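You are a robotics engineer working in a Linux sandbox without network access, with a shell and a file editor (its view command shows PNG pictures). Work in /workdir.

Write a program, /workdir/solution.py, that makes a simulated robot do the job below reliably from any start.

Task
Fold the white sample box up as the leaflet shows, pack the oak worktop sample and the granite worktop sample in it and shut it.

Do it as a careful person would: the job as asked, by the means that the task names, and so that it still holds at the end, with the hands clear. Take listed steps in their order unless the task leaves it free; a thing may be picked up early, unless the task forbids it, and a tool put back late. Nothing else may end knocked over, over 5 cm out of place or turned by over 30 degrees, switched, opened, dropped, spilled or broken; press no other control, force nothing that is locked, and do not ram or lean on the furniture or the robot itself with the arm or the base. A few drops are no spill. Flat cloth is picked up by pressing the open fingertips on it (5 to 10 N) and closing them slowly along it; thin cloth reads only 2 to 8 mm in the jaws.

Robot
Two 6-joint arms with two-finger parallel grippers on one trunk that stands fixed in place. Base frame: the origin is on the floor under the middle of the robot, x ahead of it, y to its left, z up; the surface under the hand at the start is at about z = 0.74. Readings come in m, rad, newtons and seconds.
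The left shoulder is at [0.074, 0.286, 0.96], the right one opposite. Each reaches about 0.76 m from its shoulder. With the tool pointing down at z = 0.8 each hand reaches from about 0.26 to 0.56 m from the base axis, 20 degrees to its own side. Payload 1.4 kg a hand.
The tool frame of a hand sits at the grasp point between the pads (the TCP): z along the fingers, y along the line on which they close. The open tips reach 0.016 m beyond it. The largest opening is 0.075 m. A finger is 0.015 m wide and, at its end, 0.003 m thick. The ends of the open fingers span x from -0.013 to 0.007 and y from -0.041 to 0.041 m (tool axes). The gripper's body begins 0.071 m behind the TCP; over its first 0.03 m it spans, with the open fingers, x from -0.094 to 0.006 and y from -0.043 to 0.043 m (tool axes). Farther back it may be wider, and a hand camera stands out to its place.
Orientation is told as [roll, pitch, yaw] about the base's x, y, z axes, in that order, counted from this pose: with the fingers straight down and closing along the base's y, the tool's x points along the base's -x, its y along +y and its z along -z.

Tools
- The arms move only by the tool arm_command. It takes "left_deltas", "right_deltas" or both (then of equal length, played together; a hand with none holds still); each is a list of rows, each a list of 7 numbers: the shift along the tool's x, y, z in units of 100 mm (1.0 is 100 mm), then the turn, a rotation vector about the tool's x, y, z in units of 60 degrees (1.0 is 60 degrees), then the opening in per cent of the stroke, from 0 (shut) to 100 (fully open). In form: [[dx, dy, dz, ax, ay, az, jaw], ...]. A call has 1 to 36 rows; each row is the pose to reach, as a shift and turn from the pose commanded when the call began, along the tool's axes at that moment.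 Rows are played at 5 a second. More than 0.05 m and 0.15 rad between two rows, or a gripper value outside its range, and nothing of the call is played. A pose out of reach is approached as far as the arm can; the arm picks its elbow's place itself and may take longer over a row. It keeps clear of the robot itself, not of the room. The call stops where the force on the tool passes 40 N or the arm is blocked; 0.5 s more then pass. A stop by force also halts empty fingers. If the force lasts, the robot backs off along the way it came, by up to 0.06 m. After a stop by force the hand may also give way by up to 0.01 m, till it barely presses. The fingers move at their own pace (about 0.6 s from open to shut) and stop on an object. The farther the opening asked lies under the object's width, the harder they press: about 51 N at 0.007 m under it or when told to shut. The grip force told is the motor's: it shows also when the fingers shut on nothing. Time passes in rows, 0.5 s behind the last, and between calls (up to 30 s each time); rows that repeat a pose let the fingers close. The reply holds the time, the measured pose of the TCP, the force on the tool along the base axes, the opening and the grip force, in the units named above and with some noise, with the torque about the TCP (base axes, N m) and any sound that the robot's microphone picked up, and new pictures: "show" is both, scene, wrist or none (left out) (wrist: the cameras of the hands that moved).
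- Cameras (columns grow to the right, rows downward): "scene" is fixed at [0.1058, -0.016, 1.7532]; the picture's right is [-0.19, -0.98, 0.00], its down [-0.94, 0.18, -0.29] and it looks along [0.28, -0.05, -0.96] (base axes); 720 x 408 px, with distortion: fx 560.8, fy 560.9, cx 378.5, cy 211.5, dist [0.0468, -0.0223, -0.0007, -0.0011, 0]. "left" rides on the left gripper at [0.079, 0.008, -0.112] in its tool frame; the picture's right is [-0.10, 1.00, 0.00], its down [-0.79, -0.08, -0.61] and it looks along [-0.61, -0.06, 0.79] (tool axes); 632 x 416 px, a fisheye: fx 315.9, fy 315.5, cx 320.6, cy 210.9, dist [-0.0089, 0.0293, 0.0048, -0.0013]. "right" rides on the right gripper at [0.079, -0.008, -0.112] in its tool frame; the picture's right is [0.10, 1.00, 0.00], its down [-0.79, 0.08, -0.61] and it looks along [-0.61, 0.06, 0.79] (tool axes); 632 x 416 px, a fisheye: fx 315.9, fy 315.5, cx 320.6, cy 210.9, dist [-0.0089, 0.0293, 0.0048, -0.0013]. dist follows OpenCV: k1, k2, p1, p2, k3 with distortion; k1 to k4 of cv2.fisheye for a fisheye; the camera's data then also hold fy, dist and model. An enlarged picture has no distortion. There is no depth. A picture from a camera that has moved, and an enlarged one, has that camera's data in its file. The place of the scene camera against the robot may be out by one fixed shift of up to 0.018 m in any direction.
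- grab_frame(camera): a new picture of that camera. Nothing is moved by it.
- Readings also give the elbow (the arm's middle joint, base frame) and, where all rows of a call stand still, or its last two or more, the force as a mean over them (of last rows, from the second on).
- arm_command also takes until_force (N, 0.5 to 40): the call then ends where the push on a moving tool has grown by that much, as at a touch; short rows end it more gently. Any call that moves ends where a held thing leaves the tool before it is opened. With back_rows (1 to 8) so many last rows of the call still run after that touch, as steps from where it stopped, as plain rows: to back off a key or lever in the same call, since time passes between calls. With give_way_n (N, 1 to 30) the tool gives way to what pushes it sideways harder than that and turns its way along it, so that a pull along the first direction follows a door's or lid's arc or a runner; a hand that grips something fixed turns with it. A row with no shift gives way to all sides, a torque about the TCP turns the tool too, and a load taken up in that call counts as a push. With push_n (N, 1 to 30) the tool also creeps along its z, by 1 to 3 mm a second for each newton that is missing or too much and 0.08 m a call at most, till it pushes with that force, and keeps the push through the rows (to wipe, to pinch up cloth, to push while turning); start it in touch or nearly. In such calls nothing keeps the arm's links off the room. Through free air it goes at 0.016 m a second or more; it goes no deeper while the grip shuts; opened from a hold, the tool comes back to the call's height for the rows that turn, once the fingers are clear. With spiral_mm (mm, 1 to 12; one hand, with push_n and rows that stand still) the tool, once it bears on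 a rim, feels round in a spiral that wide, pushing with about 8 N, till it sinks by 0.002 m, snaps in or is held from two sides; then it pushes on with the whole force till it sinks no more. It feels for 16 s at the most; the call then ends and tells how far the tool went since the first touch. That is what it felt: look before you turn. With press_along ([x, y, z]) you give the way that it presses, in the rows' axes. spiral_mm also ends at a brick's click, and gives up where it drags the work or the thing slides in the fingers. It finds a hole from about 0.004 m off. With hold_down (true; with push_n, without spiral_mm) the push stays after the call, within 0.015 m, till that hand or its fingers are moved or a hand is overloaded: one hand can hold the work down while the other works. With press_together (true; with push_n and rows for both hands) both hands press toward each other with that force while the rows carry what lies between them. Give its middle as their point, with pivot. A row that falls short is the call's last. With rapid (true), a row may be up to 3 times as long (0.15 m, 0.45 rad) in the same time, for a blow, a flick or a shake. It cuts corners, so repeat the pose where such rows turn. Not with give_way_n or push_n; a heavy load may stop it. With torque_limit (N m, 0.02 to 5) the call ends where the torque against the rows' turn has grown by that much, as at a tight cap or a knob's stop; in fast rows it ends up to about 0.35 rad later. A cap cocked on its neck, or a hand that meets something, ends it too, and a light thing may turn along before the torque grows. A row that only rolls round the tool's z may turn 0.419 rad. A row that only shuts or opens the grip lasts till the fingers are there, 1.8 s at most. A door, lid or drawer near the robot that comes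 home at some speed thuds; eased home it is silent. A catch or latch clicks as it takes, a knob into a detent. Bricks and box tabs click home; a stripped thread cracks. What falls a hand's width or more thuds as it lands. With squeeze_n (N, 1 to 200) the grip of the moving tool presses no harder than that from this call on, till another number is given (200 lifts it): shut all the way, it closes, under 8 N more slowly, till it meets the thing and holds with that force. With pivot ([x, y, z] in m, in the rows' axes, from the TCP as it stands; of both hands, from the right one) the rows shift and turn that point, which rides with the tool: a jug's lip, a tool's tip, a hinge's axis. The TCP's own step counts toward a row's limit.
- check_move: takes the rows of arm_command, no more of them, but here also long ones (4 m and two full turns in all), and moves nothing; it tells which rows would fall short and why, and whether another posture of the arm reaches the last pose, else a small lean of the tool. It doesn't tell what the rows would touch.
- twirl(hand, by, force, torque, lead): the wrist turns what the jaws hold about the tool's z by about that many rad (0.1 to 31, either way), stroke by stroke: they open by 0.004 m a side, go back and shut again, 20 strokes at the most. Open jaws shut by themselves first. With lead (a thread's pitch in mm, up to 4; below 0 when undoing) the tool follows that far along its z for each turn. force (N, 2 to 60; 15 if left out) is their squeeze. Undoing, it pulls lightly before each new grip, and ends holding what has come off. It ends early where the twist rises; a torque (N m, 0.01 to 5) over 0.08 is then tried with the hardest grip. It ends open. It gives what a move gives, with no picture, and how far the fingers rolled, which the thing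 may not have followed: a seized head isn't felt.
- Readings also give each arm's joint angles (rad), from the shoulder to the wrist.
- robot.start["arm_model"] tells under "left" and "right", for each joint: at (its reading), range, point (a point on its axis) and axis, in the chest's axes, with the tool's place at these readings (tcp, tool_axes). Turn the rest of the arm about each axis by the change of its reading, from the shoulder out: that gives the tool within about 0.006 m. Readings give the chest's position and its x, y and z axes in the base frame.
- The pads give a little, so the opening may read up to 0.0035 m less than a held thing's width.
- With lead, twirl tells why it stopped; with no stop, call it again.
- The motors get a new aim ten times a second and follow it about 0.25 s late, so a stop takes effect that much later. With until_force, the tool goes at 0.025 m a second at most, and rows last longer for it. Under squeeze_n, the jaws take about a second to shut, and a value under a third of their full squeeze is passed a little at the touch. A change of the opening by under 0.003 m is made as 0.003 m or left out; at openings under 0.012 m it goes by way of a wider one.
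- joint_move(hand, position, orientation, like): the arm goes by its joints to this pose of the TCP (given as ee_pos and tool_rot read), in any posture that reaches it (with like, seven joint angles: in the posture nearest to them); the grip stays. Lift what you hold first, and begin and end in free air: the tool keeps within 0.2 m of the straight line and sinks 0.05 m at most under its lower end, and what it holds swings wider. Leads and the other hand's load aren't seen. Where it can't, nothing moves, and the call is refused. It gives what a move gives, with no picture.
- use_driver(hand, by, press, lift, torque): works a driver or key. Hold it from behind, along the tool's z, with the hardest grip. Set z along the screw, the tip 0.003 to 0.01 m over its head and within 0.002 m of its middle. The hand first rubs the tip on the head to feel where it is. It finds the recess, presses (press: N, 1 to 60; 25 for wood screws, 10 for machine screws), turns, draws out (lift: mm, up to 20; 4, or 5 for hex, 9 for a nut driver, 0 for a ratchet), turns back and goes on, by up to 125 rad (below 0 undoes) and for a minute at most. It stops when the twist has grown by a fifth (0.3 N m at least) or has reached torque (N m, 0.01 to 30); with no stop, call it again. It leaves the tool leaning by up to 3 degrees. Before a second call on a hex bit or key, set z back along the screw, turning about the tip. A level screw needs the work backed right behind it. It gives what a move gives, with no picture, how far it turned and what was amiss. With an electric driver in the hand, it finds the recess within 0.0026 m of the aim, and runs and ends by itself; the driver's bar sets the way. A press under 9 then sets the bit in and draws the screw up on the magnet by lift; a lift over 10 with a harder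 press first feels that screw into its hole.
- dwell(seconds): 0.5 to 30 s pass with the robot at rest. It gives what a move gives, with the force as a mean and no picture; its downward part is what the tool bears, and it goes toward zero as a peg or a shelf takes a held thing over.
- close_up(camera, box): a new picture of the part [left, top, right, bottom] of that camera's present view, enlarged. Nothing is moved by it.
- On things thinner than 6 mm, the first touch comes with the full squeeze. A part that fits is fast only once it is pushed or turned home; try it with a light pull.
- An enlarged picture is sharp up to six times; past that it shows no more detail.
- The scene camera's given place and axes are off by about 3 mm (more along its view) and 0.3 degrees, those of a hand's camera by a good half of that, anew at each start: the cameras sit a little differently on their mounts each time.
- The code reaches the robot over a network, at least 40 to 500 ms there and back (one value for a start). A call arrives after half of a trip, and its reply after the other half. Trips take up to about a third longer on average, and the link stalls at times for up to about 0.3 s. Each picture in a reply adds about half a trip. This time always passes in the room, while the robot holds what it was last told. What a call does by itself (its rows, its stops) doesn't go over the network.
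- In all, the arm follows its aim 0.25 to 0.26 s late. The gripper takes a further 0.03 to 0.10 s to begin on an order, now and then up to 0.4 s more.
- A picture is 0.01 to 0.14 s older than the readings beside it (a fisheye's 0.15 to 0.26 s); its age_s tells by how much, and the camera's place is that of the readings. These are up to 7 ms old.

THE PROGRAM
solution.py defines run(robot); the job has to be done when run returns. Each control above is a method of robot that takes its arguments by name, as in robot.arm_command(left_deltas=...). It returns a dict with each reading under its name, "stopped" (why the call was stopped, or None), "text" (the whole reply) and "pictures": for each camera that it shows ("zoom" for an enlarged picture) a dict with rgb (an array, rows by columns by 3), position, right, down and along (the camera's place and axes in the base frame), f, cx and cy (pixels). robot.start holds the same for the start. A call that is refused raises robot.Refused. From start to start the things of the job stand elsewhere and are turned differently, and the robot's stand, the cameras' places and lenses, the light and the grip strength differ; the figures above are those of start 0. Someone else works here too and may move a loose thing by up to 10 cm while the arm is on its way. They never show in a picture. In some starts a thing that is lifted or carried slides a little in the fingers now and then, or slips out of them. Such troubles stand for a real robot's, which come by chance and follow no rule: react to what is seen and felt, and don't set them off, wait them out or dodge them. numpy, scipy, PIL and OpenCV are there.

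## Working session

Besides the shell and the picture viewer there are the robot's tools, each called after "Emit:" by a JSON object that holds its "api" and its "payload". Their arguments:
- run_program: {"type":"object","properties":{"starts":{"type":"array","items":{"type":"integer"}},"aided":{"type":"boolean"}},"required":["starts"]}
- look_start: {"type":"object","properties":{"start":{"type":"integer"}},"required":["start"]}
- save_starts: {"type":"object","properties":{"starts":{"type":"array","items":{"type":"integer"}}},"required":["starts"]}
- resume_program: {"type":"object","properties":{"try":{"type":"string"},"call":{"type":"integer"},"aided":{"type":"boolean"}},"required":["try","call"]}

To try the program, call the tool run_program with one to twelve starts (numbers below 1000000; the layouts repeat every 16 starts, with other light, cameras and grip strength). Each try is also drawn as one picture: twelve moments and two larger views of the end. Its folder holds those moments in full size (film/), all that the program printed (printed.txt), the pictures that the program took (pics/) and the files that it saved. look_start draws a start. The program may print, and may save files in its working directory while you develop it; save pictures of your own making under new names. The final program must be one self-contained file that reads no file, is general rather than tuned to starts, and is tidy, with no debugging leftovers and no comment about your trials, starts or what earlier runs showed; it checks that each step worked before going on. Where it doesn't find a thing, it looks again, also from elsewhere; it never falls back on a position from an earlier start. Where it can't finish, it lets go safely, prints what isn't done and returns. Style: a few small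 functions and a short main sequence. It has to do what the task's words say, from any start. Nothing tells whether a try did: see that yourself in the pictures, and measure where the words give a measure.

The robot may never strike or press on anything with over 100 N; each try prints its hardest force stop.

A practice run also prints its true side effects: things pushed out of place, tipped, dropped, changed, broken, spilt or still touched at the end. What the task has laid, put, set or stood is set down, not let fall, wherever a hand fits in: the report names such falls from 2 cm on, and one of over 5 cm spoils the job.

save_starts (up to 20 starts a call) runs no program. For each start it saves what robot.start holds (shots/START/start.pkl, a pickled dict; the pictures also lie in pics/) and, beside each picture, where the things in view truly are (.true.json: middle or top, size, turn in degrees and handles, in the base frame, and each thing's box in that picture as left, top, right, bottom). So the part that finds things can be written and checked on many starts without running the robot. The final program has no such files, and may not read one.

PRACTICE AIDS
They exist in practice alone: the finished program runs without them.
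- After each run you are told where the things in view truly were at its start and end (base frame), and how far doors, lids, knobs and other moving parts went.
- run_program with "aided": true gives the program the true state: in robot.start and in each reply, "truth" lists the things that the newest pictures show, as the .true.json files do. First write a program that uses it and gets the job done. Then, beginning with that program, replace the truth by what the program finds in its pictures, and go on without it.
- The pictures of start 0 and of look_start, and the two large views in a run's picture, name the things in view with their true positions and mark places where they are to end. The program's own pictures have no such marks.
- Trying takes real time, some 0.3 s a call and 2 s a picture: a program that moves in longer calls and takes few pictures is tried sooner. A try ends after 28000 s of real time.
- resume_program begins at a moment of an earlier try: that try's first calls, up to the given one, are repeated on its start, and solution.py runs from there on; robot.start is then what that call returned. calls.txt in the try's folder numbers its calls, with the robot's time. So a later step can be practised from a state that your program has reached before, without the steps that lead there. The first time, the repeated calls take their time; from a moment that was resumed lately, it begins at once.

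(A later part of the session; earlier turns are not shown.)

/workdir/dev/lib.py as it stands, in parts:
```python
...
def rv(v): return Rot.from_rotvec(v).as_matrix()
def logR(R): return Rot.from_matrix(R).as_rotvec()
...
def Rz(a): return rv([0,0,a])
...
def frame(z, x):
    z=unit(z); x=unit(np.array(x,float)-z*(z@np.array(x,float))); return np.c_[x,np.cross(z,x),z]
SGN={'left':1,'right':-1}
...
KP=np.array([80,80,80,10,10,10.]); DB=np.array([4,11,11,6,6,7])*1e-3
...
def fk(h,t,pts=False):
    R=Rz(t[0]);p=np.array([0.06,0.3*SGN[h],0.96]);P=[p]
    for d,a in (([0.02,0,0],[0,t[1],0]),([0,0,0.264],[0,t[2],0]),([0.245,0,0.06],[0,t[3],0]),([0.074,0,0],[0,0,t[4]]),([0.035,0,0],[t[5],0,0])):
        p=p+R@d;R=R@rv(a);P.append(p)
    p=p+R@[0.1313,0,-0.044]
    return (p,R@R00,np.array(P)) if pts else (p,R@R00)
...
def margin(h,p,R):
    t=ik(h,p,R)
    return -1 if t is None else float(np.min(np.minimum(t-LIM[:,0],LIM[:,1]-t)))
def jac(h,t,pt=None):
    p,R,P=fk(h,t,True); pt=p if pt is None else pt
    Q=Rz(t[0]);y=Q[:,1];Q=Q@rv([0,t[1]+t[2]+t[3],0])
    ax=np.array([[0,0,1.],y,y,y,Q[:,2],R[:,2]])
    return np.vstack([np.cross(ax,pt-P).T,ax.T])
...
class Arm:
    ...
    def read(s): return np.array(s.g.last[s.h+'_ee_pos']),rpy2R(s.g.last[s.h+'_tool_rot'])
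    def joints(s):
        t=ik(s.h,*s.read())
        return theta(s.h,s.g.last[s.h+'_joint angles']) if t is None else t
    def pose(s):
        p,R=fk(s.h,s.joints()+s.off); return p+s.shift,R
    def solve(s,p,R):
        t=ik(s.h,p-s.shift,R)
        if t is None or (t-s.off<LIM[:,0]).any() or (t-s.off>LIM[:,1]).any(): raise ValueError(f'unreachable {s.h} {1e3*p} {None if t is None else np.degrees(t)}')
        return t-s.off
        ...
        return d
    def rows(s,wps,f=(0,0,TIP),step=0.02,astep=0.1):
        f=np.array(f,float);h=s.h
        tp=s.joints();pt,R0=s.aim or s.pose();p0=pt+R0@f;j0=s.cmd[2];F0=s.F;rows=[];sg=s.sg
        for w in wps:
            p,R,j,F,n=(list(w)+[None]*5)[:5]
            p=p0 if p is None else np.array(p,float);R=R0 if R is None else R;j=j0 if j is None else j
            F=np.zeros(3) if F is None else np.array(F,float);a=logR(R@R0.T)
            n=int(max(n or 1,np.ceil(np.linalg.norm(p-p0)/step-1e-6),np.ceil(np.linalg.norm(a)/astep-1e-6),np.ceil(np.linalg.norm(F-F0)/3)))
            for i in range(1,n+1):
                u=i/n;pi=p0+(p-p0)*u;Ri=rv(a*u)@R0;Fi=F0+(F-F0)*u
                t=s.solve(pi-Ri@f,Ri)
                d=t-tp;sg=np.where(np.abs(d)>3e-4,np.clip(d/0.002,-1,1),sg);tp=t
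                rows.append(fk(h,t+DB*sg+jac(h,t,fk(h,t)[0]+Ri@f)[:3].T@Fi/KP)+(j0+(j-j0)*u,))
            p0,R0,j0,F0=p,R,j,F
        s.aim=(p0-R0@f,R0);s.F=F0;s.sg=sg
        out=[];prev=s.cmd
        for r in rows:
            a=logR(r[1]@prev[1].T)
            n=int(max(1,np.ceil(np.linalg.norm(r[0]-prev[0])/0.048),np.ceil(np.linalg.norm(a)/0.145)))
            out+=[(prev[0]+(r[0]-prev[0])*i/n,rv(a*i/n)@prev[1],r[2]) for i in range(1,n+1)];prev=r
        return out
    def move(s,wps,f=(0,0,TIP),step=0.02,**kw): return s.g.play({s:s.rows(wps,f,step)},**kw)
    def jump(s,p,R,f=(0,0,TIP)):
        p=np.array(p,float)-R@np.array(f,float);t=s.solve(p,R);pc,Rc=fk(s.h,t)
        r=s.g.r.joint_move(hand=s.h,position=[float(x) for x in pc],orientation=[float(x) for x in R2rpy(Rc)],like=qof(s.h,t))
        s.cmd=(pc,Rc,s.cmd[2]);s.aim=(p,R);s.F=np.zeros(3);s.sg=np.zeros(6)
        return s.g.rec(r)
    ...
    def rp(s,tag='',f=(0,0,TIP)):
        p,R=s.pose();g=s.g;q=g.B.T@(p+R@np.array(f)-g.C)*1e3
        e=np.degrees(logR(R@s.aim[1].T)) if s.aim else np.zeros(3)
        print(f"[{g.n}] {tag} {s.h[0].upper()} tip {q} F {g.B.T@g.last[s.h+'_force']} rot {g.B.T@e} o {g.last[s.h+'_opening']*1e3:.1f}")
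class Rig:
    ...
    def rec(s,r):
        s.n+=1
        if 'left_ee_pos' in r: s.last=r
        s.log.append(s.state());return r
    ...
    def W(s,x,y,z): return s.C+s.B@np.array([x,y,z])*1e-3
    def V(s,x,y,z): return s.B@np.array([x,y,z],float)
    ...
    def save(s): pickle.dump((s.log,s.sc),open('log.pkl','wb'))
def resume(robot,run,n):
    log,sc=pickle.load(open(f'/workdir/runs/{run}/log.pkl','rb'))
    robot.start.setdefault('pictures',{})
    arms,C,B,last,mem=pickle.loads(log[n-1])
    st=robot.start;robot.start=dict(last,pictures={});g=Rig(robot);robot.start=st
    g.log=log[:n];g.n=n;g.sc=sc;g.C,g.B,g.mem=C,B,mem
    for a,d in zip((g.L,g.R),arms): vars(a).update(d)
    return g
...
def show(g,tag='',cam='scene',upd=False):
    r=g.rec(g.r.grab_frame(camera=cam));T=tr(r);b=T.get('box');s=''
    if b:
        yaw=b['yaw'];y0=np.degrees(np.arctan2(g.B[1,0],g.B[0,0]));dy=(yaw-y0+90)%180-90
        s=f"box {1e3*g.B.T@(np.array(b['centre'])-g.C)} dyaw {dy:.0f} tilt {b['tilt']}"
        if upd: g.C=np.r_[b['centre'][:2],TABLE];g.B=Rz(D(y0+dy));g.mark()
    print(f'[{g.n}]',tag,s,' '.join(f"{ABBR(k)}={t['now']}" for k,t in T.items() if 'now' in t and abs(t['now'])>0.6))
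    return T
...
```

```bash
cd /workdir/dev; cat > an5.py <<'E'
from lib import *
def best(cx,cy,yaw,s,top=42):
    B=Rz(D(yaw));C=np.array([cx,cy,TABLE]);out=(-9,)
    for h in SGN:
      for xs in (-1,1):
        for be in (0,-15,15,-30,30):
          for y in (-40,0,40):
            m=9
            for ph,z,bx in ((0,45,66),(0,3,66),(top,3,66),(top,40,40)):
                R=B@rv([0,-s*D(ph),0])@rv([D(be),0,0])@frame([0,0,-1],[0,xs,0])
                sy=np.sign(R[:,1]@B@[s,0,0.5]);o=0.0375 if ph==0 else 0.012
                p=C+B@np.array([s*bx,y,z])*1e-3-R@[0,-sy*o,TIP]
                m=min(m,margin(h,p,R))
                if m<0: break
            sc=min(m,0.2)-abs(be)*0.002
            if m>0.06 and sc>out[0]: out=(sc,h[0]+('+' if xs>0 else '-')+f'{be:3d}')
    return out[1] if len(out)>1 else '  .  '
for yaw in (0,25):
  for s in (-1,1):
    print('yaw',yaw,'side',s,' y=',np.arange(-150,151,50))
    for cx in (0.32,0.36,0.40,0.44,0.48):
        print(cx,' | '.join(best(cx,cy,yaw,s) for cy in np.arange(-0.15,0.151,0.05)))
E
time python3 an5.py
```

```text
yaw 0 side -1  y= [-150 -100  -50    0   50  100  150]
0.32 r-  0 | r- 15 | r- 15 | l+-15 | l+-15 | l+-15 | l+  0
0.36 r+ 15 | l+-30 | l+-30 | l+-30 | l+-30 | l--30 | l--15
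0.4 r+ 30 | r+ 30 | r- 30 | r- 30 | l+-30 | l--30 | l--30
0.44 r+ 30 | r+ 30 | r+ 30 |   .   | l--30 | l--30 | l--30
0.48   .   |   .   |   .   |   .   |   .   |   .   |   .  
yaw 0 side 1  y= [-150 -100  -50    0   50  100  150]
0.32 r-  0 | r-  0 | l+  0 | l+  0 | l+  0 | l+  0 | l+  0
0.36 r-  0 | r-  0 | r-  0 | l+  0 | l+  0 | l+  0 | l-  0
0.4 r-  0 | r-  0 | r-  0 | l+-15 | l+  0 | l+  0 | l-  0
0.44 r-  0 | r+  0 | r- 15 | l+-30 | l--15 | l-  0 | l-  0
0.48 r+ 15 | r+ 15 | r+ 30 | l--30 | l--30 | l--15 | l--15
yaw 25 side -1  y= [-150 -100  -50    0   50  100  150]
0.32 l+-15 | l+  0 | l+  0 | l+  0 | l+  0 | l+  0 | l+  0
0.36 l+-15 | l+-15 | l+-15 | l+  0 | l+  0 | l+  0 | l+  0
0.4 l+-30 | l+-15 | l+-15 | l+-15 | l+-15 | l+-15 | l+-15
0.44 l+-30 | l+-30 | l+-30 | l+-15 | l+-15 | l+-15 | l+-30
0.48   .   | l+-30 | l+-30 | l+-30 | l+-30 | l+-30 | l+-30
yaw 25 side 1  y= [-150 -100  -50    0   50  100  150]
0.32 r-  0 | l+  0 | l+  0 | l+  0 | l+  0 | l+  0 | l+  0
0.36 r-  0 | r-  0 | l+  0 | l+  0 | l+  0 | l+  0 | l+  0
0.4 r-  0 | r-  0 | r+  0 | l+  0 | l+  0 | l+  0 | l+  0
0.44 r-  0 | l+-30 | l+-15 | l+-15 | l+  0 | l+  0 | l+  0
0.48   .   | l+-30 | l+-30 | l+-15 | l+-15 | l+-15 | l+-15
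real	0m2.685s
user	0m2.710s
sys	0m0.060s
```

```bash
cd /workdir/dev; python3 - <<'E'
s=open('lib.py').read()
old=s[s.index("    def rows(s,wps"):s.index("        out=[];prev=s.cmd")]
new='''    def rows(s,wps,f=(0,0,TIP),step=0.02,astep=0.1):
        f0=np.array(f,float);h=s.h
        tp=s.joints();pt,R0=s.aim or s.pose();p0=pt+R0@f0;j0=s.cmd[2];F0=s.F;rows=[];sg=s.sg
        for w in wps:
            p,R,j,F,n,f=(list(w)+[None]*6)[:6]
            p=p0 if p is None else np.array(p,float);R=R0 if R is None else R;j=j0 if j is None else j;f=f0 if f is None else np.array(f,float)
            F=np.zeros(3) if F is None else np.array(F,float);a=logR(R@R0.T)
            n=int(max(n or 1,np.ceil(np.linalg.norm(p-p0)/step-1e-6),np.ceil(np.linalg.norm(a)/astep-1e-6),np.ceil(np.linalg.norm(F-F0)/5)))
            for i in range(1,n+1):
                u=i/n;pi=p0+(p-p0)*u;Ri=rv(a*u)@R0;Fi=F0+(F-F0)*u;fi=f0+(f-f0)*u
                t=s.solve(pi-Ri@fi,Ri)
                d=t-tp;sg=np.where(np.abs(d)>3e-4,np.clip(d/0.002,-1,1),sg);tp=t
                rows.append(fk(h,t+DB*sg+jac(h,t,fk(h,t)[0]+Ri@fi)[:3].T@Fi/KP)+(j0+(j-j0)*u,))
            p0,R0,j0,F0,f0=p,R,j,F,f
        s.aim=(p0-R0@f0,R0);s.F=F0;s.sg=sg
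'''
s=s.replace(old,new)
s+='''
UP=np.array([0,0,1.])
def pinch(g,a,H,u,d,top,be,flip,L=50,sq=14,pr=25,th=0,end=None):
    ax=np.cross(u,UP)
    Rt=lambda ph: rv(ax*D(ph))@rv(u*D(be))@frame(-UP,flip*ax)
    sy=np.sign(Rt(0)[:,1]@u);fx=0 if be==0 else 0.006*np.sign(-Rt(0)[2,0])
    fi=lambda o:np.array([fx,-sy*(o/2+0.0015),TIP])
    P=H-u*d*1e-3+UP*0.003;Fz=-UP*pr;ph0=-2.3 if th==0 else 0
    if np.linalg.norm(a.pose()[0]-P)>0.12: a.jump(P+UP*0.06,Rt(ph0),fi(0.075))
    a.move([(P+UP*0.008,Rt(ph0),100,None,3),(P,None,100,Fz*0.6,4)],fi(0.075))
    o=min(0.075,(d+L*np.cos(D(th)))*1e-3)
    a.move([(P,None,0,Fz,1),(P,None,0,Fz,5,fi(o))],fi(0.075),squeeze_n=sq);a.rp('squeeze',fi(g.last[a.h+'_opening']))
    o=g.last[a.h+'_opening'];o2=o-0.005 if end is None else end*1e-3
    a.move([(P,Rt(top),0,Fz,5,fi(o2)),(P,None,0,Fz,2)],fi(o));o=g.last[a.h+'_opening'];a.rp(top,fi(o));show(g,cam=a.h)
    a.move([(P,None,100,Fz*0.4,4,fi(0.075)),(P+UP*0.015,None,100,None,2),(P+UP*0.03+u*0.0,Rt(0),100,None,2)],fi(o))
    return show(g,'free',cam=a.h,upd=True)
'''
open('lib.py','w').write(s)
E
cat > f3.py <<'E'
def run(robot):
    g=resume(robot,'019_start8',45);W,V=g.W,g.V;L,R=g.L,g.R
    for s,be,flip,y in ((-1,-25,-1,-20),(1,20,1,-30)):
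        th=0;name=('left' if s<0 else 'right')+' side'
        for k in range(4):
            d=20 if k==0 else min(30,70-50*np.cos(D(th)))
            T=pinch(g,R,W(s*86.4,y,0),V(s,0,0),d,28 if k<3 else 36,be,flip,th=th,end=None if th<35 else d*0.85)
            th=T[name]['now']
        R.move([(R.pose()[0]+UP*0.05,)],(0,0,0))
    g.save()
E
cat > /tmp/t.py <<'E'
from lib import *
C=np.array([.435,-.031,.74]);B=Rz(D(4))
for s,y in((-1,-20),(1,-30)):
  u=B@[s,0,0];ax=np.cross(u,UP)
  for flip in(-1,1):
    for be in(-30,-20,20,30):
        m=[]
        for ph,z,o in((0,60,.039),(0,3,.039),(28,3,.03),(36,3,.012)):
            R=rv(ax*D(ph))@rv(u*D(be))@frame(-UP,flip*ax);sy=np.sign(R[:,1]@u)
            m.append(margin('right',C+B@np.array([s*66,y,z])*1e-3-R@[0,-sy*o,TIP],R))
        print(s,flip,be,np.round(m,2).tolist(),(B.T@R[:,2]).round(2).tolist())
E
PYTHONPATH=. python3 /tmp/t.py
```

```text
Traceback (most recent call last):
  File "/tmp/t.py", line 1, in <module>
    from lib import *
  File "/workdir/dev/lib.py", line 1, in <module>
    import cv2, numpy as np, pickle, os, json
ModuleNotFoundError: No module named 'cv2'
```

```bash
cd /workdir/dev; cp /tmp/t.py t.py; python3 t.py
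```

```text
-1 -1 -30 [0.94, 0.89, 0.56, 0.28] [-0.51, 0.5, -0.7]
-1 -1 -20 [1.01, 1.0, 0.43, 0.12] [-0.55, 0.34, -0.76]
-1 -1 20 [0.35, 0.5, -1.0, -1.0] [-0.55, -0.34, -0.76]
-1 -1 30 [0.15, 0.28, -1.0, -1.0] [-0.51, -0.5, -0.7]
-1 1 -30 [0.13, 0.13, 0.22, 0.25] [-0.51, 0.5, -0.7]
-1 1 -20 [0.08, 0.08, 0.18, 0.23] [-0.55, 0.34, -0.76]
-1 1 20 [-0.24, -0.24, -0.04, -1.0] [-0.55, -0.34, -0.76]
-1 1 30 [-0.35, -0.35, -0.25, -1.0] [-0.51, -0.5, -0.7]
1 -1 -30 [-1.0, -1.0, -0.2, -0.25] [0.51, -0.5, -0.7]
1 -1 -20 [-1.0, -1.0, -0.06, -0.09] [0.55, -0.34, -0.76]
1 -1 20 [0.26, 0.26, 0.26, 0.26] [0.55, 0.34, -0.76]
1 -1 30 [0.3, 0.3, 0.3, 0.3] [0.51, 0.5, -0.7]
1 1 -30 [-1.0, -1.0, -1.0, 0.64] [0.51, -0.5, -0.7]
1 1 -20 [-1.0, -1.0, 0.71, 0.87] [0.55, -0.34, -0.76]
1 1 20 [0.25, 0.46, 0.88, 0.88] [0.55, 0.34, -0.76]
1 1 30 [0.46, 0.63, 0.84, 0.83] [0.51, 0.5, -0.7]
```

```bash
cd /workdir/dev; cat lib.py f3.py > ../solution.py
```

```text
(no output)
```

Emit:
{"api": "resume_program", "payload": {"try": "019_start8", "call": 45, "aided": true}}

```text
start 8: the program crashed; ended at 79 s after 26 calls; force stops 0; side effects: none; picture: runs/025_start8/film.png
truly, at the start (base frame, m): white sample box middle [0.435, -0.031, 0.741], turned 4.0 degrees; oak worktop sample middle [0.518, 0.355, 0.75], turned 154.0 degrees; white sample box inside top [0.435, -0.03, 0.743], turned 4.0 degrees; granite worktop sample middle [0.533, -0.407, 0.75], turned 36.0 degrees; white sample box left lid wing middle [0.321, 0.162, 0.741], turned to 0.0 degrees (shut 90.0, open 0.0); white sample box left front ear middle [0.331, -0.141, 0.741], turned to -0.0 degrees (shut 90.0, open 0.0); white sample box lid middle [0.421, 0.165, 0.741], turned to 0.0 degrees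 (shut 90.0, open 0.0); white sample box lid flap middle [0.415, 0.257, 0.741], turned to 0.0 degrees (shut 90.0, open 0.0); white sample box inner wall middle [0.446, -0.188, 0.741], turned to 0.0 degrees (shut 90.0, open 0.0); white sample box wall top middle [0.444, -0.16, 0.741], turned to -0.0 degrees (shut 90.0, open 0.0); white sample box left back ear middle [0.317, 0.061, 0.741], turned to 0.0 degrees (shut 90.0, open 0.0); white sample box back wall middle [0.428, 0.07, 0.741], turned to -0.0 degrees (shut 90.0, open 0.0); white sample box front wall middle [0.442, -0.132, 0.741], turned to -0.0 degrees (shut 90.0, open 0.0); white sample box left side middle [0.324, -0.039, 0.741], turned to 0.0 degrees (shut 90.0, open 0.0); white sample box right lid wing middle [0.521, 0.176, 0.741], turned to 0.0 degrees (shut 90.0, open 0.0); white sample box right back ear middle [0.539, 0.077, 0.741], turned to 0.0 degrees (shut 90.0, open 0.0)
truly, at the end (base frame, m): white sample box middle [0.449, -0.029, 0.742], turned 5.0 degrees; oak worktop sample middle [0.518, 0.355, 0.75], turned 154.0 degrees; white sample box inside top [0.449, -0.028, 0.743], turned 5.0 degrees; granite worktop sample middle [0.533, -0.407, 0.75], turned 36.0 degrees; white sample box left side middle [0.343, -0.039, 0.756], turned to 35.9 degrees (shut 90.0, open 0.0); white sample box left front ear middle [0.353, -0.141, 0.756], turned to 0.0 degrees (shut 90.0, open 0.0); white sample box left back ear middle [0.334, 0.061, 0.756], turned to 0.0 degrees (shut 90.0, open 0.0); white sample box front wall middle [0.459, -0.13, 0.742], turned to 0.3 degrees (shut 90.0, open 0.0); white sample box wall top middle [0.461, -0.158, 0.742], turned to -0.0 degrees (shut 90.0, open 0.0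); white sample box back wall middle [0.44, 0.072, 0.742], turned to -0.0 degrees (shut 90.0, open 0.0); white sample box inner wall middle [0.464, -0.185, 0.742], turned to -0.0 degrees (shut 90.0, open 0.0); white sample box right side middle [0.56, -0.019, 0.742], turned to 0.0 degrees (shut 90.0, open 0.0); white sample box left lid wing middle [0.33, 0.161, 0.742], turned to 0.0 degrees (shut 90.0, open 0.0); white sample box right front ear middle [0.57, -0.121, 0.742], turned to 0.5 degrees (shut 90.0, open 0.0); white sample box lid middle [0.431, 0.167, 0.742], turned to -0.0 degrees (shut 90.0, open 0.0); white sample box right back ear middle [0.55, 0.081, 0.742], turned to 0.1 degrees (shut 90.0, open 0.0)
truly, parts that move: white sample box left lid wing turns from 90 (shut) to 0 (open) degrees: 0 at the start, 0 to 0 on the way, 0 at the end; white sample box left front ear turns from 90 (shut) to 0 (open) degrees: -0 at the start, -0 to -0 on the way, 0 at the end; white sample box lid turns from 90 (shut) to 0 (open) degrees: 0 at the start, -0.2 to 0 on the way, -0 at the end; white sample box lid flap turns from 90 (shut) to 0 (open) degrees: 0 at the start, 0 to 0 on the way, 0 at the end; white sample box inner wall turns from 90 (shut) to 0 (open) degrees: 0 at the start, 0 to 0 on the way, -0 at the end; white sample box wall top turns from 90 (shut) to 0 (open) degrees: -0 at the start, -0 to -0 on the way, -0 at the end; white sample box left back ear turns from 90 (shut) to 0 (open) degrees: 0 at the start, 0 to 0 on the way, 0 at the end; white sample box back wall turns from 90 (shut) to 0 (open) degrees: -0 at the start, -0 to 0.2 on the way, -0 at the end
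[48] squeeze R tip [-84.9 -31.9  -4.8] F [-0.7  0.8 25.2] rot [-2.9  2.8 -0.7] o 58.5
[49] 28 R tip [-78.1 -28.9   0. ] F [-3.3  0.6 23.8] rot [-2.6  2.3  0.7] o 53.8
[50]  box [-1.   0.1  1. ] dyaw 0 tilt 0 ls=38.1
[52] free box [-1.   0.1  1. ] dyaw 0 tilt 0 ls=15.0
[54] squeeze R tip [-81.8 -31.4  -4.2] F [-1.5  0.3 23.3] rot [-2.9  2.7 -0.7] o 59.8
[55] 28 R tip [-80.2 -29.1   0.2] F [-1.8  1.2 24.5] rot [-2.5  2.3  0.7] o 48.6
[56]  box [ 2.  -0.1  1. ] dyaw 0 tilt 0 ls=46.7
[58] free box [4.1 0.7 2. ] dyaw 0 tilt 0 ls=21.5
[60] squeeze R tip [-78.6 -29.4  -4.1] F [-1.7  0.  24.2] rot [-2.5  2.7 -0.5] o 61.2
[61] 28 R tip [-76.1 -26.9   0.1] F [-1.8  1.5 24.3] rot [-1.9  2.2  0.3] o 49.1
[62]  box [ 3.  -0.2  2. ] dyaw 1 tilt 0 ls=55.2
[64] free box [ 5.  -0.3  1. ] dyaw 1 tilt 0 ls=26.7
[66] squeeze R tip [-76.5 -28.7  -3. ] F [-0.6  0.7 24.2] rot [-2.5  2.5 -0.2] o 61.5
[67] 36 R tip [-79.  -27.4   0.3] F [-5.6 -1.9 23.1] rot [-1.8  2.8  0.5] o 41.6
[68]  box [6.1 0.5 1. ] dyaw 0 tilt 0 ls=66.0
[70] free box [6.1 0.5 2. ] dyaw 0 tilt 0 ls=35.9
Traceback (most recent call last):
  File "solution.py", line 261, in run
    T=pinch(g,R,W(s*86.4,y,0),V(s,0,0),d,28 if k<3 else 36,be,flip,th=th,end=None if th<35 else d*0.85)
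  File "solution.py", line 247, in pinch
    if np.linalg.norm(a.pose()[0]-P)>0.12: a.jump(P+UP*0.06,Rt(ph0),fi(0.075))
                                           ~~~~~~^^^^^^^^^^^^^^^^^^^^^^^^^^^^^
  File "solution.py", line 146, in jump
    p=np.array(p,float)-R@np.array(f,float);t=s.solve(p,R);pc,Rc=fk(s.h,t)
                                              ~~~~~~~^^^^^
  File "solution.py", line 116, in solve
    if t is None or (t-s.off<LIM[:,0]).any() or (t-s.off>LIM[:,1]).any(): raise ValueError(f'unreachable {s.h} {1e3*p} {None if t is None else np.degrees(t)}')
                                                                          ^^^^^^^^^^^^^^^^^^^^^^^^^^^^^^^^^^^^^^^^^^^^^^^^^^^^^^^^^^^^^^^^^^^^^^^^^^^^^^^^^^^^^
ValueError: unreachable right [557.3 -49.5 818.5] None
```

```bash
cd /workdir/dev; python3 - <<'E'
s=open('lib.py').read()
s=s.replace("a.move([(P+UP*0.008,Rt(ph0),100,None,3),(P,None,100,Fz*0.6,4)],fi(0.075))","a.move([(P+UP*0.01,Rt(ph0),100,None,3),(P+UP*0.01,),(P-UP*0.005,None,100,None,3),(None,),(P,None,100,Fz*0.6,3)],fi(0.075));a.rp('down',fi(0.075))")
s=s.replace("a.jump(P+UP*0.06,Rt(ph0),fi(0.075))","a.jump(P+UP*0.04,Rt(ph0),fi(0.075))")
open('lib.py','w').write(s)
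E
sed -i 's/(1,20,1,-30)/(1,25,1,-30)/' f3.py; cat lib.py f3.py > ../solution.py
```

```text
(no output)
```

Emit:
{"api": "resume_program", "payload": {"try": "019_start8", "call": 45, "aided": true}}

```text
start 8: the program crashed; ended at 83 s after 26 calls; force stops 0; side effects: none; picture: runs/026_start8/film.png
truly, at the start (base frame, m): white sample box middle [0.435, -0.031, 0.741], turned 4.0 degrees; oak worktop sample middle [0.518, 0.355, 0.75], turned 154.0 degrees; white sample box inside top [0.435, -0.03, 0.743], turned 4.0 degrees; granite worktop sample middle [0.533, -0.407, 0.75], turned 36.0 degrees; white sample box left lid wing middle [0.321, 0.162, 0.741], turned to 0.0 degrees (shut 90.0, open 0.0); white sample box left front ear middle [0.331, -0.141, 0.741], turned to -0.0 degrees (shut 90.0, open 0.0); white sample box lid middle [0.421, 0.165, 0.741], turned to 0.0 degrees (shut 90.0, open 0.0); white sample box lid flap middle [0.415, 0.257, 0.741], turned to 0.0 degrees (shut 90.0, open 0.0); white sample box inner wall middle [0.446, -0.188, 0.741], turned to 0.0 degrees (shut 90.0, open 0.0); white sample box wall top middle [0.444, -0.16, 0.741], turned to -0.0 degrees (shut 90.0, open 0.0); white sample box left back ear middle [0.317, 0.061, 0.741], turned to 0.0 degrees (shut 90.0, open 0.0); white sample box back wall middle [0.428, 0.07, 0.741], turned to -0.0 degrees (shut 90.0, open 0.0); white sample box front wall middle [0.442, -0.132, 0.741], turned to -0.0 degrees (shut 90.0, open 0.0); white sample box left side middle [0.324, -0.039, 0.741], turned to 0.0 degrees (shut 90.0, open 0.0); white sample box right lid wing middle [0.521, 0.176, 0.741], turned to 0.0 degrees (shut 90.0, open 0.0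); white sample box right back ear middle [0.539, 0.077, 0.741], turned to 0.0 degrees (shut 90.0, open 0.0)
truly, at the end (base frame, m): white sample box middle [0.443, -0.032, 0.741], turned 5.0 degrees; oak worktop sample middle [0.518, 0.355, 0.75], turned 154.0 degrees; white sample box inside top [0.442, -0.03, 0.743], turned 5.0 degrees; granite worktop sample middle [0.533, -0.407, 0.75], turned 36.0 degrees; white sample box left side middle [0.342, -0.041, 0.762], turned to 54.5 degrees (shut 90.0, open 0.0); white sample box left front ear middle [0.351, -0.143, 0.761], turned to 0.0 degrees (shut 90.0, open 0.0); white sample box left back ear middle [0.333, 0.06, 0.761], turned to 0.0 degrees (shut 90.0, open 0.0); white sample box front wall middle [0.452, -0.133, 0.742], turned to 0.2 degrees (shut 90.0, open 0.0); white sample box wall top middle [0.454, -0.16, 0.742], turned to -0.0 degrees (shut 90.0, open 0.0); white sample box back wall middle [0.434, 0.069, 0.742], turned to 0.1 degrees (shut 90.0, open 0.0); white sample box inner wall middle [0.457, -0.188, 0.742], turned to -0.0 degrees (shut 90.0, open 0.0); white sample box right side middle [0.553, -0.022, 0.742], turned to 0.0 degrees (shut 90.0, open 0.0); white sample box right front ear middle [0.562, -0.124, 0.742], turned to 0.2 degrees (shut 90.0, open 0.0); white sample box left lid wing middle [0.324, 0.159, 0.742], turned to 0.1 degrees (shut 90.0, open 0.0); white sample box lid middle [0.425, 0.165, 0.742], turned to -0.1 degrees (shut 90.0, open 0.0); white sample box right back ear middle [0.544, 0.079, 0.742], turned to 0.2 degrees (shut 90.0, open 0.0)
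truly, parts that move: white sample box left lid wing turns from 90 (shut) to 0 (open) degrees: 0 at the start, 0 to 0.1 on the way, 0.1 at the end; white sample box left front ear turns from 90 (shut) to 0 (open) degrees: -0 at the start, -0 to -0 on the way, 0 at the end; white sample box lid turns from 90 (shut) to 0 (open) degrees: 0 at the start, -0.1 to 0 on the way, -0.1 at the end; white sample box lid flap turns from 90 (shut) to 0 (open) degrees: 0 at the start, 0 to 0 on the way, 0 at the end; white sample box inner wall turns from 90 (shut) to 0 (open) degrees: 0 at the start, 0 to 0 on the way, -0 at the end; white sample box wall top turns from 90 (shut) to 0 (open) degrees: -0 at the start, -0 to -0 on the way, -0 at the end; white sample box left back ear turns from 90 (shut) to 0 (open) degrees: 0 at the start, 0 to 0 on the way, 0 at the end; white sample box back wall turns from 90 (shut) to 0 (open) degrees: -0 at the start, -0 to 0.1 on the way, 0.1 at the end
 squeeze R tip [-79.4 -27.6  -5.1] F [-0.6  0.7 24.5] rot [-2.   2.5 -0.2] o 65.1
[49] 28 R tip [-71.6 -24.6  -0. ] F [-3.3  0.8 24.1] rot [-1.9  0.9  0.9] o 60.3
[50]  box [-2.1 -0.9  1. ] dyaw 0 tilt 0 ls=41.9
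[52] free box [-2.1 -0.9  1. ] dyaw 0 tilt 0 ls=17.3
[53] down R tip [-68.3 -24.4   0. ] F [-1.4 -0.4 10.8] rot [-0.9  0.9 -0.1] o 74.8
[54] squeeze R tip [-74.6 -27.   -3.9] F [-1.6  0.5 22.7] rot [-1.9  1.9 -0.1] o 66.6
[55] 28 R tip [-81.1 -25.6   0.4] F [ 2.3  2.7 22.5] rot [-1.5  1.9  0.4] o 44.9
[56]  box [ 5.  -0.3  1. ] dyaw 0 tilt 0 ls=46.9
[58] free box [ 5.  -0.3  1. ] dyaw 1 tilt 0 ls=25.9
[59] down R tip [-65.6 -22.7   0.2] F [-1.1 -0.2 10.4] rot [-0.5  0.8  0.3] o 75.0
[60] squeeze R tip [-70.8 -25.6  -3. ] F [-1.2  0.3 23.4] rot [-1.9  1.8 -0.3] o 66.4
[61] 28 R tip [-69.6 -23.5  -0. ] F [ 1.1  2.8 24.5] rot [-1.1  0.5  0.5] o 50.5
[62]  box [4.1 0.6 1. ] dyaw 0 tilt 0 ls=63.5
[64] free box [6.1 0.5 2. ] dyaw 0 tilt 0 ls=32.2
[65] down R tip [-63.5 -22.7   0.1] F [-0.6  0.4  9.9] rot [-0.6  0.8  0.2] o 74.9
[66] squeeze R tip [-69.5 -25.2  -3.7] F [-2.1  0.2 23.2] rot [-1.6  2.1 -0.1] o 65.9
[67] 36 R tip [-63.4 -22.4  -0.3] F [-1.9 -1.  22.5] rot [-0.5 -1.3  0.7] o 36.0
[68]  box [-1.1 -0.9  1. ] dyaw 0 tilt 0 ls=104.6
[70] free box [-1.1 -0.9  1. ] dyaw 0 tilt 0 ls=54.5
Traceback (most recent call last):
  File "solution.py", line 261, in run
    T=pinch(g,R,W(s*86.4,y,0),V(s,0,0),d,28 if k<3 else 36,be,flip,th=th,end=None if th<35 else d*0.85)
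  File "solution.py", line 247, in pinch
    if np.linalg.norm(a.pose()[0]-P)>0.12: a.jump(P+UP*0.04,Rt(ph0),fi(0.075))
                                           ~~~~~~^^^^^^^^^^^^^^^^^^^^^^^^^^^^^
  File "solution.py", line 146, in jump
    p=np.array(p,float)-R@np.array(f,float);t=s.solve(p,R);pc,Rc=fk(s.h,t)
                                              ~~~~~~~^^^^^
  File "solution.py", line 116, in solve
    if t is None or (t-s.off<LIM[:,0]).any() or (t-s.off>LIM[:,1]).any(): raise ValueError(f'unreachable {s.h} {1e3*p} {None if t is None else np.degrees(t)}')
                                                                          ^^^^^^^^^^^^^^^^^^^^^^^^^^^^^^^^^^^^^^^^^^^^^^^^^^^^^^^^^^^^^^^^^^^^^^^^^^^^^^^^^^^^^
ValueError: unreachable right [551.4 -54.  798.5] None
```

```bash
cd /workdir/dev; cat >> lib.py <<'E'
def touch(a,P,R,force,jaw,f=(0,0,TIP),high=0.05):
    if np.linalg.norm(a.pose()[0]-P)>0.1 or np.linalg.norm(logR(a.pose()[1]@R.T))>0.5: a.jump(P+UP*high,R,f)
    a.move([(P+UP*0.012,R,jaw,None,3),(None,),(P-UP*0.005,None,None,None,3),(None,),(P,None,None,-UP*force,3)],f)
def lift(a,dz=0.06,f=(0,0,TIP)):
    p,R=a.pose();a.aim=(p,R);p=p+R@np.array(f,float);a.move([(p,None,None,None,3),(p+UP*dz,)],f)
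def sweep(a,path,s0,s1,R,f,F0,pre=2.0,ds=12,Fmax=14,tol=2,dbg=None):
    """path(s) -> (point, push direction, inward direction)"""
    f=np.array(f,float);S=np.arange(s0-10,s1+15,0.5);PS=np.array([path(s)[0] for s in S]);now=s0;F=F0;aim=s0
    for k in range(30):
        aim=min(now+ds,s1)
        wp=[(path(s)[0],R,None,path(s)[1]*F+path(s)[2]*pre) for s in np.linspace(now,aim,3)[1:]]
        a.move(wp,f)
        p,Q=a.pose();p=p+Q@f;i=np.argmin(np.linalg.norm(PS-p,axis=1));now=S[i]
        P,t,_=path(aim);J=jac(a.h,a.joints(),p)[:3];kt=1/(t@(J/KP)@J.T@t)
        if dbg: print(f'   aim {aim:.0f} now {now:.0f} F {F:.1f} kt {kt*1e-3:.2f} off {a.g.B.T@(p-PS[i])*1e3}',end=' ');dbg()
        if now>s1-tol: return True
        F=np.clip(F+np.clip(0.8*kt*((P-p)@t),-2,2),0,Fmax)
    return False
def arc(H,u,n,L,h=0,face=90,t=0.0015):
    """finger tip path that turns a panel (hinge H, flat along u, turning towards n)"""
    U=lambda s:u*np.cos(D(s))+n*np.sin(D(s));N=lambda s:U(s+90)
    return lambda s:(H+U(s)*L-U(max(s,face))*h-N(s)*t,N(s),-U(s))
E
cat > f4.py <<'E'
def run(robot):
    g=resume(robot,'026_start8',70);W,V=g.W,g.V;L,R=g.L,g.R
    R.move([(W(-150,-45,70),)])
    touch(L,W(10,55,3),g.B@frame([0.1,-0.6,-1],[0,1,0]),20,0);L.rp('hold')
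    RR=g.B@rv([0,D(-12),0])@rv([D(20),0,0])@frame(-UP,[0,-1,0]);f=np.array([0.003,0,TIP])+RR.T@V(0.003,0,0)
    path=arc(W(-86.4,-40,1.5),V(-1,0,0),UP,0.05,0.012,95)
    R.move([(path(45)[0]+V(-0.012,0,0.04),RR,0),(path(45)[0]+V(-0.012,0,0),),(path(52)[0],None,None,None,2)],f)
    sweep(R,path,54,150,RR,f,3,dbg=lambda:show(g,cam='right'))
    p,Q=R.pose();R.aim=(p,Q)
    R.move([(path(s)[0]-path(s)[1]*0.002,None,None,None,1) for s in range(150,50,-12)]+[(path(55)[0]+V(-0.01,0,0.04),)],f);show(g,'free',cam='right')
    g.rec(robot.dwell(seconds=20));show(g,'later',cam='right')
    g.save()
E
python3 - <<'E'
s=open('/workdir/dev/f3.py').read()
print(s)
E
ls ../runs/026_start8/
```

```text
def run(robot):
    g=resume(robot,'019_start8',45);W,V=g.W,g.V;L,R=g.L,g.R
    for s,be,flip,y in ((-1,-25,-1,-20),(1,25,1,-30)):
        th=0;name=('left' if s<0 else 'right')+' side'
        for k in range(4):
            d=20 if k==0 else min(30,70-50*np.cos(D(th)))
            T=pinch(g,R,W(s*86.4,y,0),V(s,0,0),d,28 if k<3 else 36,be,flip,th=th,end=None if th<35 else d*0.85)
            th=T[name]['now']
        R.move([(R.pose()[0]+UP*0.05,)],(0,0,0))
    g.save()

calls.txt
film
film.png
pics
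printed.txt
solution.py
```

```bash
cd /workdir/dev; cat >> lib.py <<'E'
def run(robot):
    import traceback
    g=resume(robot,*FROM) if FROM else Rig(robot)
    try: main(g,g.W,g.V,g.L,g.R)
    except Exception: print(traceback.format_exc(limit=-2)[-500:])
    g.save()
E
cat > f4.py <<'E'
FROM=('019_start8',45)
def main(g,W,V,L,R):
    T=pinch(g,R,W(-86.4,-20,0),V(-1,0,0),22,32,-20,-1);th=T['left side']['now']
    R.move([(W(-140,-45,70),)])
    touch(L,W(0,50,3),g.B@frame([0.1,-0.6,-1],[0,1,0]),20,0);L.rp('hold')
    RR=g.B@rv([0,D(-22),0])@rv([D(20),0,0])@frame(-UP,[0,-1,0]);f=np.array([0.003,0,TIP])+RR.T@V(0.003,0,0)
    path=arc(W(-86.4,-40,1.5),V(-1,0,0),UP,0.05,0.012,88)
    R.move([(path(th)[0]+V(-0.012,0,0.04),RR,0),(path(th)[0]+V(-0.012,0,0),),(path(th)[0]+V(-0.001,0,0),None,None,None,2)],f);R.rp('start',f)
    sweep(R,path,th,150,RR,f,3,dbg=lambda:show(g,cam='right'))
    p,Q=R.pose();R.aim=(p,Q)
    R.move([(path(s)[0]-path(s)[1]*0.002,None,None,None,1) for s in range(150,50,-12)]+[(path(55)[0]+V(-0.01,0,0.04),)],f);show(g,'free',cam='right')
    g.rec(g.r.dwell(seconds=20));show(g,'later',cam='right')
E
cat lib.py f4.py > ../solution.py
```

```text
(no output)
```

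Emit:
{"api": "resume_program", "payload": {"try": "019_start8", "call": 45, "aided": true}}

```text
start 8: the program ran to its end; ended at 94 s after 33 calls; force stops 0; side effects: sample box is still touched; picture: runs/027_start8/film.png
truly, at the start (base frame, m): white sample box middle [0.435, -0.031, 0.741], turned 4.0 degrees; oak worktop sample middle [0.518, 0.355, 0.75], turned 154.0 degrees; white sample box inside top [0.435, -0.03, 0.743], turned 4.0 degrees; granite worktop sample middle [0.533, -0.407, 0.75], turned 36.0 degrees; white sample box left lid wing middle [0.321, 0.162, 0.741], turned to 0.0 degrees (shut 90.0, open 0.0); white sample box left front ear middle [0.331, -0.141, 0.741], turned to -0.0 degrees (shut 90.0, open 0.0); white sample box lid middle [0.421, 0.165, 0.741], turned to 0.0 degrees (shut 90.0, open 0.0); white sample box lid flap middle [0.415, 0.257, 0.741], turned to 0.0 degrees (shut 90.0, open 0.0); white sample box inner wall middle [0.446, -0.188, 0.741], turned to 0.0 degrees (shut 90.0, open 0.0); white sample box wall top middle [0.444, -0.16, 0.741], turned to -0.0 degrees (shut 90.0, open 0.0); white sample box left back ear middle [0.317, 0.061, 0.741], turned to 0.0 degrees (shut 90.0, open 0.0); white sample box back wall middle [0.428, 0.07, 0.741], turned to -0.0 degrees (shut 90.0, open 0.0); white sample box front wall middle [0.442, -0.132, 0.741], turned to -0.0 degrees (shut 90.0, open 0.0); white sample box left side middle [0.324, -0.039, 0.741], turned to 0.0 degrees (shut 90.0, open 0.0); white sample box right lid wing middle [0.521, 0.176, 0.741], turned to 0.0 degrees (shut 90.0, open 0.0); white sample box right back ear middle [0.539, 0.077, 0.741], turned to 0.0 degrees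 (shut 90.0, open 0.0)
truly, at the end (base frame, m): white sample box middle [0.441, -0.032, 0.741], turned 6.0 degrees; oak worktop sample middle [0.518, 0.355, 0.75], turned 154.0 degrees; white sample box inside top [0.441, -0.03, 0.743], turned 6.0 degrees; granite worktop sample middle [0.533, -0.407, 0.75], turned 36.0 degrees; white sample box back wall middle [0.431, 0.069, 0.741], turned to 0.1 degrees (shut 90.0, open 0.0); white sample box left side middle [0.331, -0.043, 0.748], turned to 14.7 degrees (shut 90.0, open 0.0); white sample box left front ear middle [0.342, -0.144, 0.748], turned to -0.0 degrees (shut 90.0, open 0.0); white sample box left back ear middle [0.322, 0.058, 0.748], turned to 0.0 degrees (shut 90.0, open 0.0); white sample box right back ear middle [0.542, 0.08, 0.742], turned to 0.2 degrees (shut 90.0, open 0.0); white sample box right side middle [0.552, -0.02, 0.742], turned to 0.2 degrees (shut 90.0, open 0.0); white sample box lid middle [0.422, 0.165, 0.742], turned to -0.1 degrees (shut 90.0, open 0.0); white sample box front wall middle [0.451, -0.132, 0.742], turned to 0.4 degrees (shut 90.0, open 0.0); white sample box left lid wing middle [0.321, 0.158, 0.742], turned to 0.1 degrees (shut 90.0, open 0.0); white sample box right lid wing middle [0.521, 0.178, 0.742], turned to 0.0 degrees (shut 90.0, open 0.0); white sample box wall top middle [0.454, -0.16, 0.742], turned to -0.0 degrees (shut 90.0, open 0.0); white sample box right front ear middle [0.562, -0.122, 0.742], turned to 0.3 degrees (shut 90.0, open 0.0)
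truly, parts that move: white sample box left lid wing turns from 90 (shut) to 0 (open) degrees: 0 at the start, 0 to 0.1 on the way, 0.1 at the end; white sample box left front ear turns from 90 (shut) to 0 (open) degrees: -0 at the start, -0 to -0 on the way, -0 at the end; white sample box lid turns from 90 (shut) to 0 (open) degrees: 0 at the start, -0.1 to 0 on the way, -0.1 at the end; white sample box lid flap turns from 90 (shut) to 0 (open) degrees: 0 at the start, 0 to 0 on the way, 0 at the end; white sample box inner wall turns from 90 (shut) to 0 (open) degrees: 0 at the start, 0 to 0 on the way, -0 at the end; white sample box wall top turns from 90 (shut) to 0 (open) degrees: -0 at the start, -0 to -0 on the way, -0 at the end; white sample box left back ear turns from 90 (shut) to 0 (open) degrees: 0 at the start, 0 to 0 on the way, 0 at the end; white sample box back wall turns from 90 (shut) to 0 (open) degrees: -0 at the start, -0 to 0.1 on the way, 0.1 at the end
[47] down R tip [-70.  -22.8   0.7] F [ 1.5  1.7 10.2] rot [-0.8  1.2  0.2] o 75.0
[48] squeeze R tip [-76.8 -26.1  -3.4] F [-1.1 -0.  24.4] rot [-1.4  2.2 -0.1] o 66.9
[49] 32 R tip [-74.3 -23.8   0.4] F [-4.4  0.3 24.2] rot [-1.3  1.6  0.6] o 55.4
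[50]  box [ 0.9 -1.1  1. ] dyaw 0 tilt 0 ls=40.8
[52] free box [ 0.9 -1.1  1. ] dyaw 0 tilt 0 ls=19.4
[55] hold L tip [-1.9 54.1  2.8] F [ 0.2 -1.2 18.3] rot [ 0.7  0.1 -0.1] o 0.0
[56] start R tip [-150.5  -42.9    7.9] F [-11.9  -4.   25.9] rot [-0.7  3.3  0.5] o 42.4
   aim 31 now 73 F 3.0 kt 0.12 off [ 0.9 12.9 -2.1] [58]  box [ 5.  -0.3  1. ] dyaw 2 tilt 0 ls=14.6
   aim 85 now 87 F 1.0 kt 0.13 off [ 0.3 -2.6 -1.4] [60]  box [ 5.  -0.3  1. ] dyaw 2 tilt 0 ls=14.6
   aim 99 now 92 F 0.8 kt 0.17 off [ 0.  -3.8 -6.4] [62]  box [ 5.  -0.3  1. ] dyaw 2 tilt 0 ls=14.6
   aim 104 now 100 F 1.3 kt 0.19 off [-0.7 -3.3 -4.8] [64]  box [ 5.  -0.3  1. ] dyaw 2 tilt 0 ls=14.6
   aim 112 now 111 F 1.7 kt 0.25 off [-2.  -3.3 -5.8] [66]  box [ 5.  -0.3  1. ] dyaw 2 tilt 0 ls=14.6
   aim 123 now 121 F 1.7 kt 0.39 off [-4.9 -4.7 -8.9] [68]  box [ 5.  -0.3  1. ] dyaw 2 tilt 0 ls=14.6
   aim 133 now 130 F 1.9 kt 0.60 off [ -8.   -5.3 -10.3] [70]  box [ 5.  -0.3  1. ] dyaw 2 tilt 0 ls=14.6
   aim 142 now 143 F 2.2 kt 0.93 off [-12.9  -6.6 -10.5] [72]  box [ 5.  -0.3  1. ] dyaw 2 tilt 0 ls=14.6
   aim 150 now 155 F 1.3 kt 1.08 off [-17.   -6.4  -8.6] [74]  box [ 5.  -0.3  1. ] dyaw 2 tilt 0 ls=14.6
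[76] free box [ 5.  -0.3  1. ] dyaw 2 tilt 0 ls=14.6
[78] later box [ 5.  -0.3  1. ] dyaw 2 tilt 0 ls=14.7
```

```bash
cd /workdir/dev; cat > f4.py <<'E'
FROM=('027_start8',55)
def main(g,W,V,L,R):
    th=19.4
    R.move([(None,None,0,None,1),(None,None,0,None,2)],squeeze_n=200)
    RR=g.B@rv([0,D(-22),0])@rv([D(20),0,0])@frame(-UP,[0,-1,0]);f=np.array([0.003,0,TIP])+RR.T@V(0.003,0,0)
    path=arc(W(-86.4,-40,1.5),V(-1,0,0),UP,0.05,0.012,88)
    R.move([(path(th)[0]+V(-0.012,0,0.04),RR,0),(path(th)[0]+V(-0.012,0,0),),(path(th)[0]+V(-0.001,0,0),None,None,None,2)],f);R.rp('start',f)
    sweep(R,path,th,150,RR,f,3,dbg=lambda:show(g,cam='right'))
    p,Q=R.pose();R.aim=(p,Q)
    R.move([(path(s)[0]-path(s)[1]*0.002,None,None,None,1) for s in range(150,50,-12)]+[(path(55)[0]+V(-0.01,0,0.04),)],f);show(g,'free',cam='right')
    g.rec(g.r.dwell(seconds=20));show(g,'later',cam='right')
E
cat lib.py f4.py > ../solution.py
```

```text
(no output)
```

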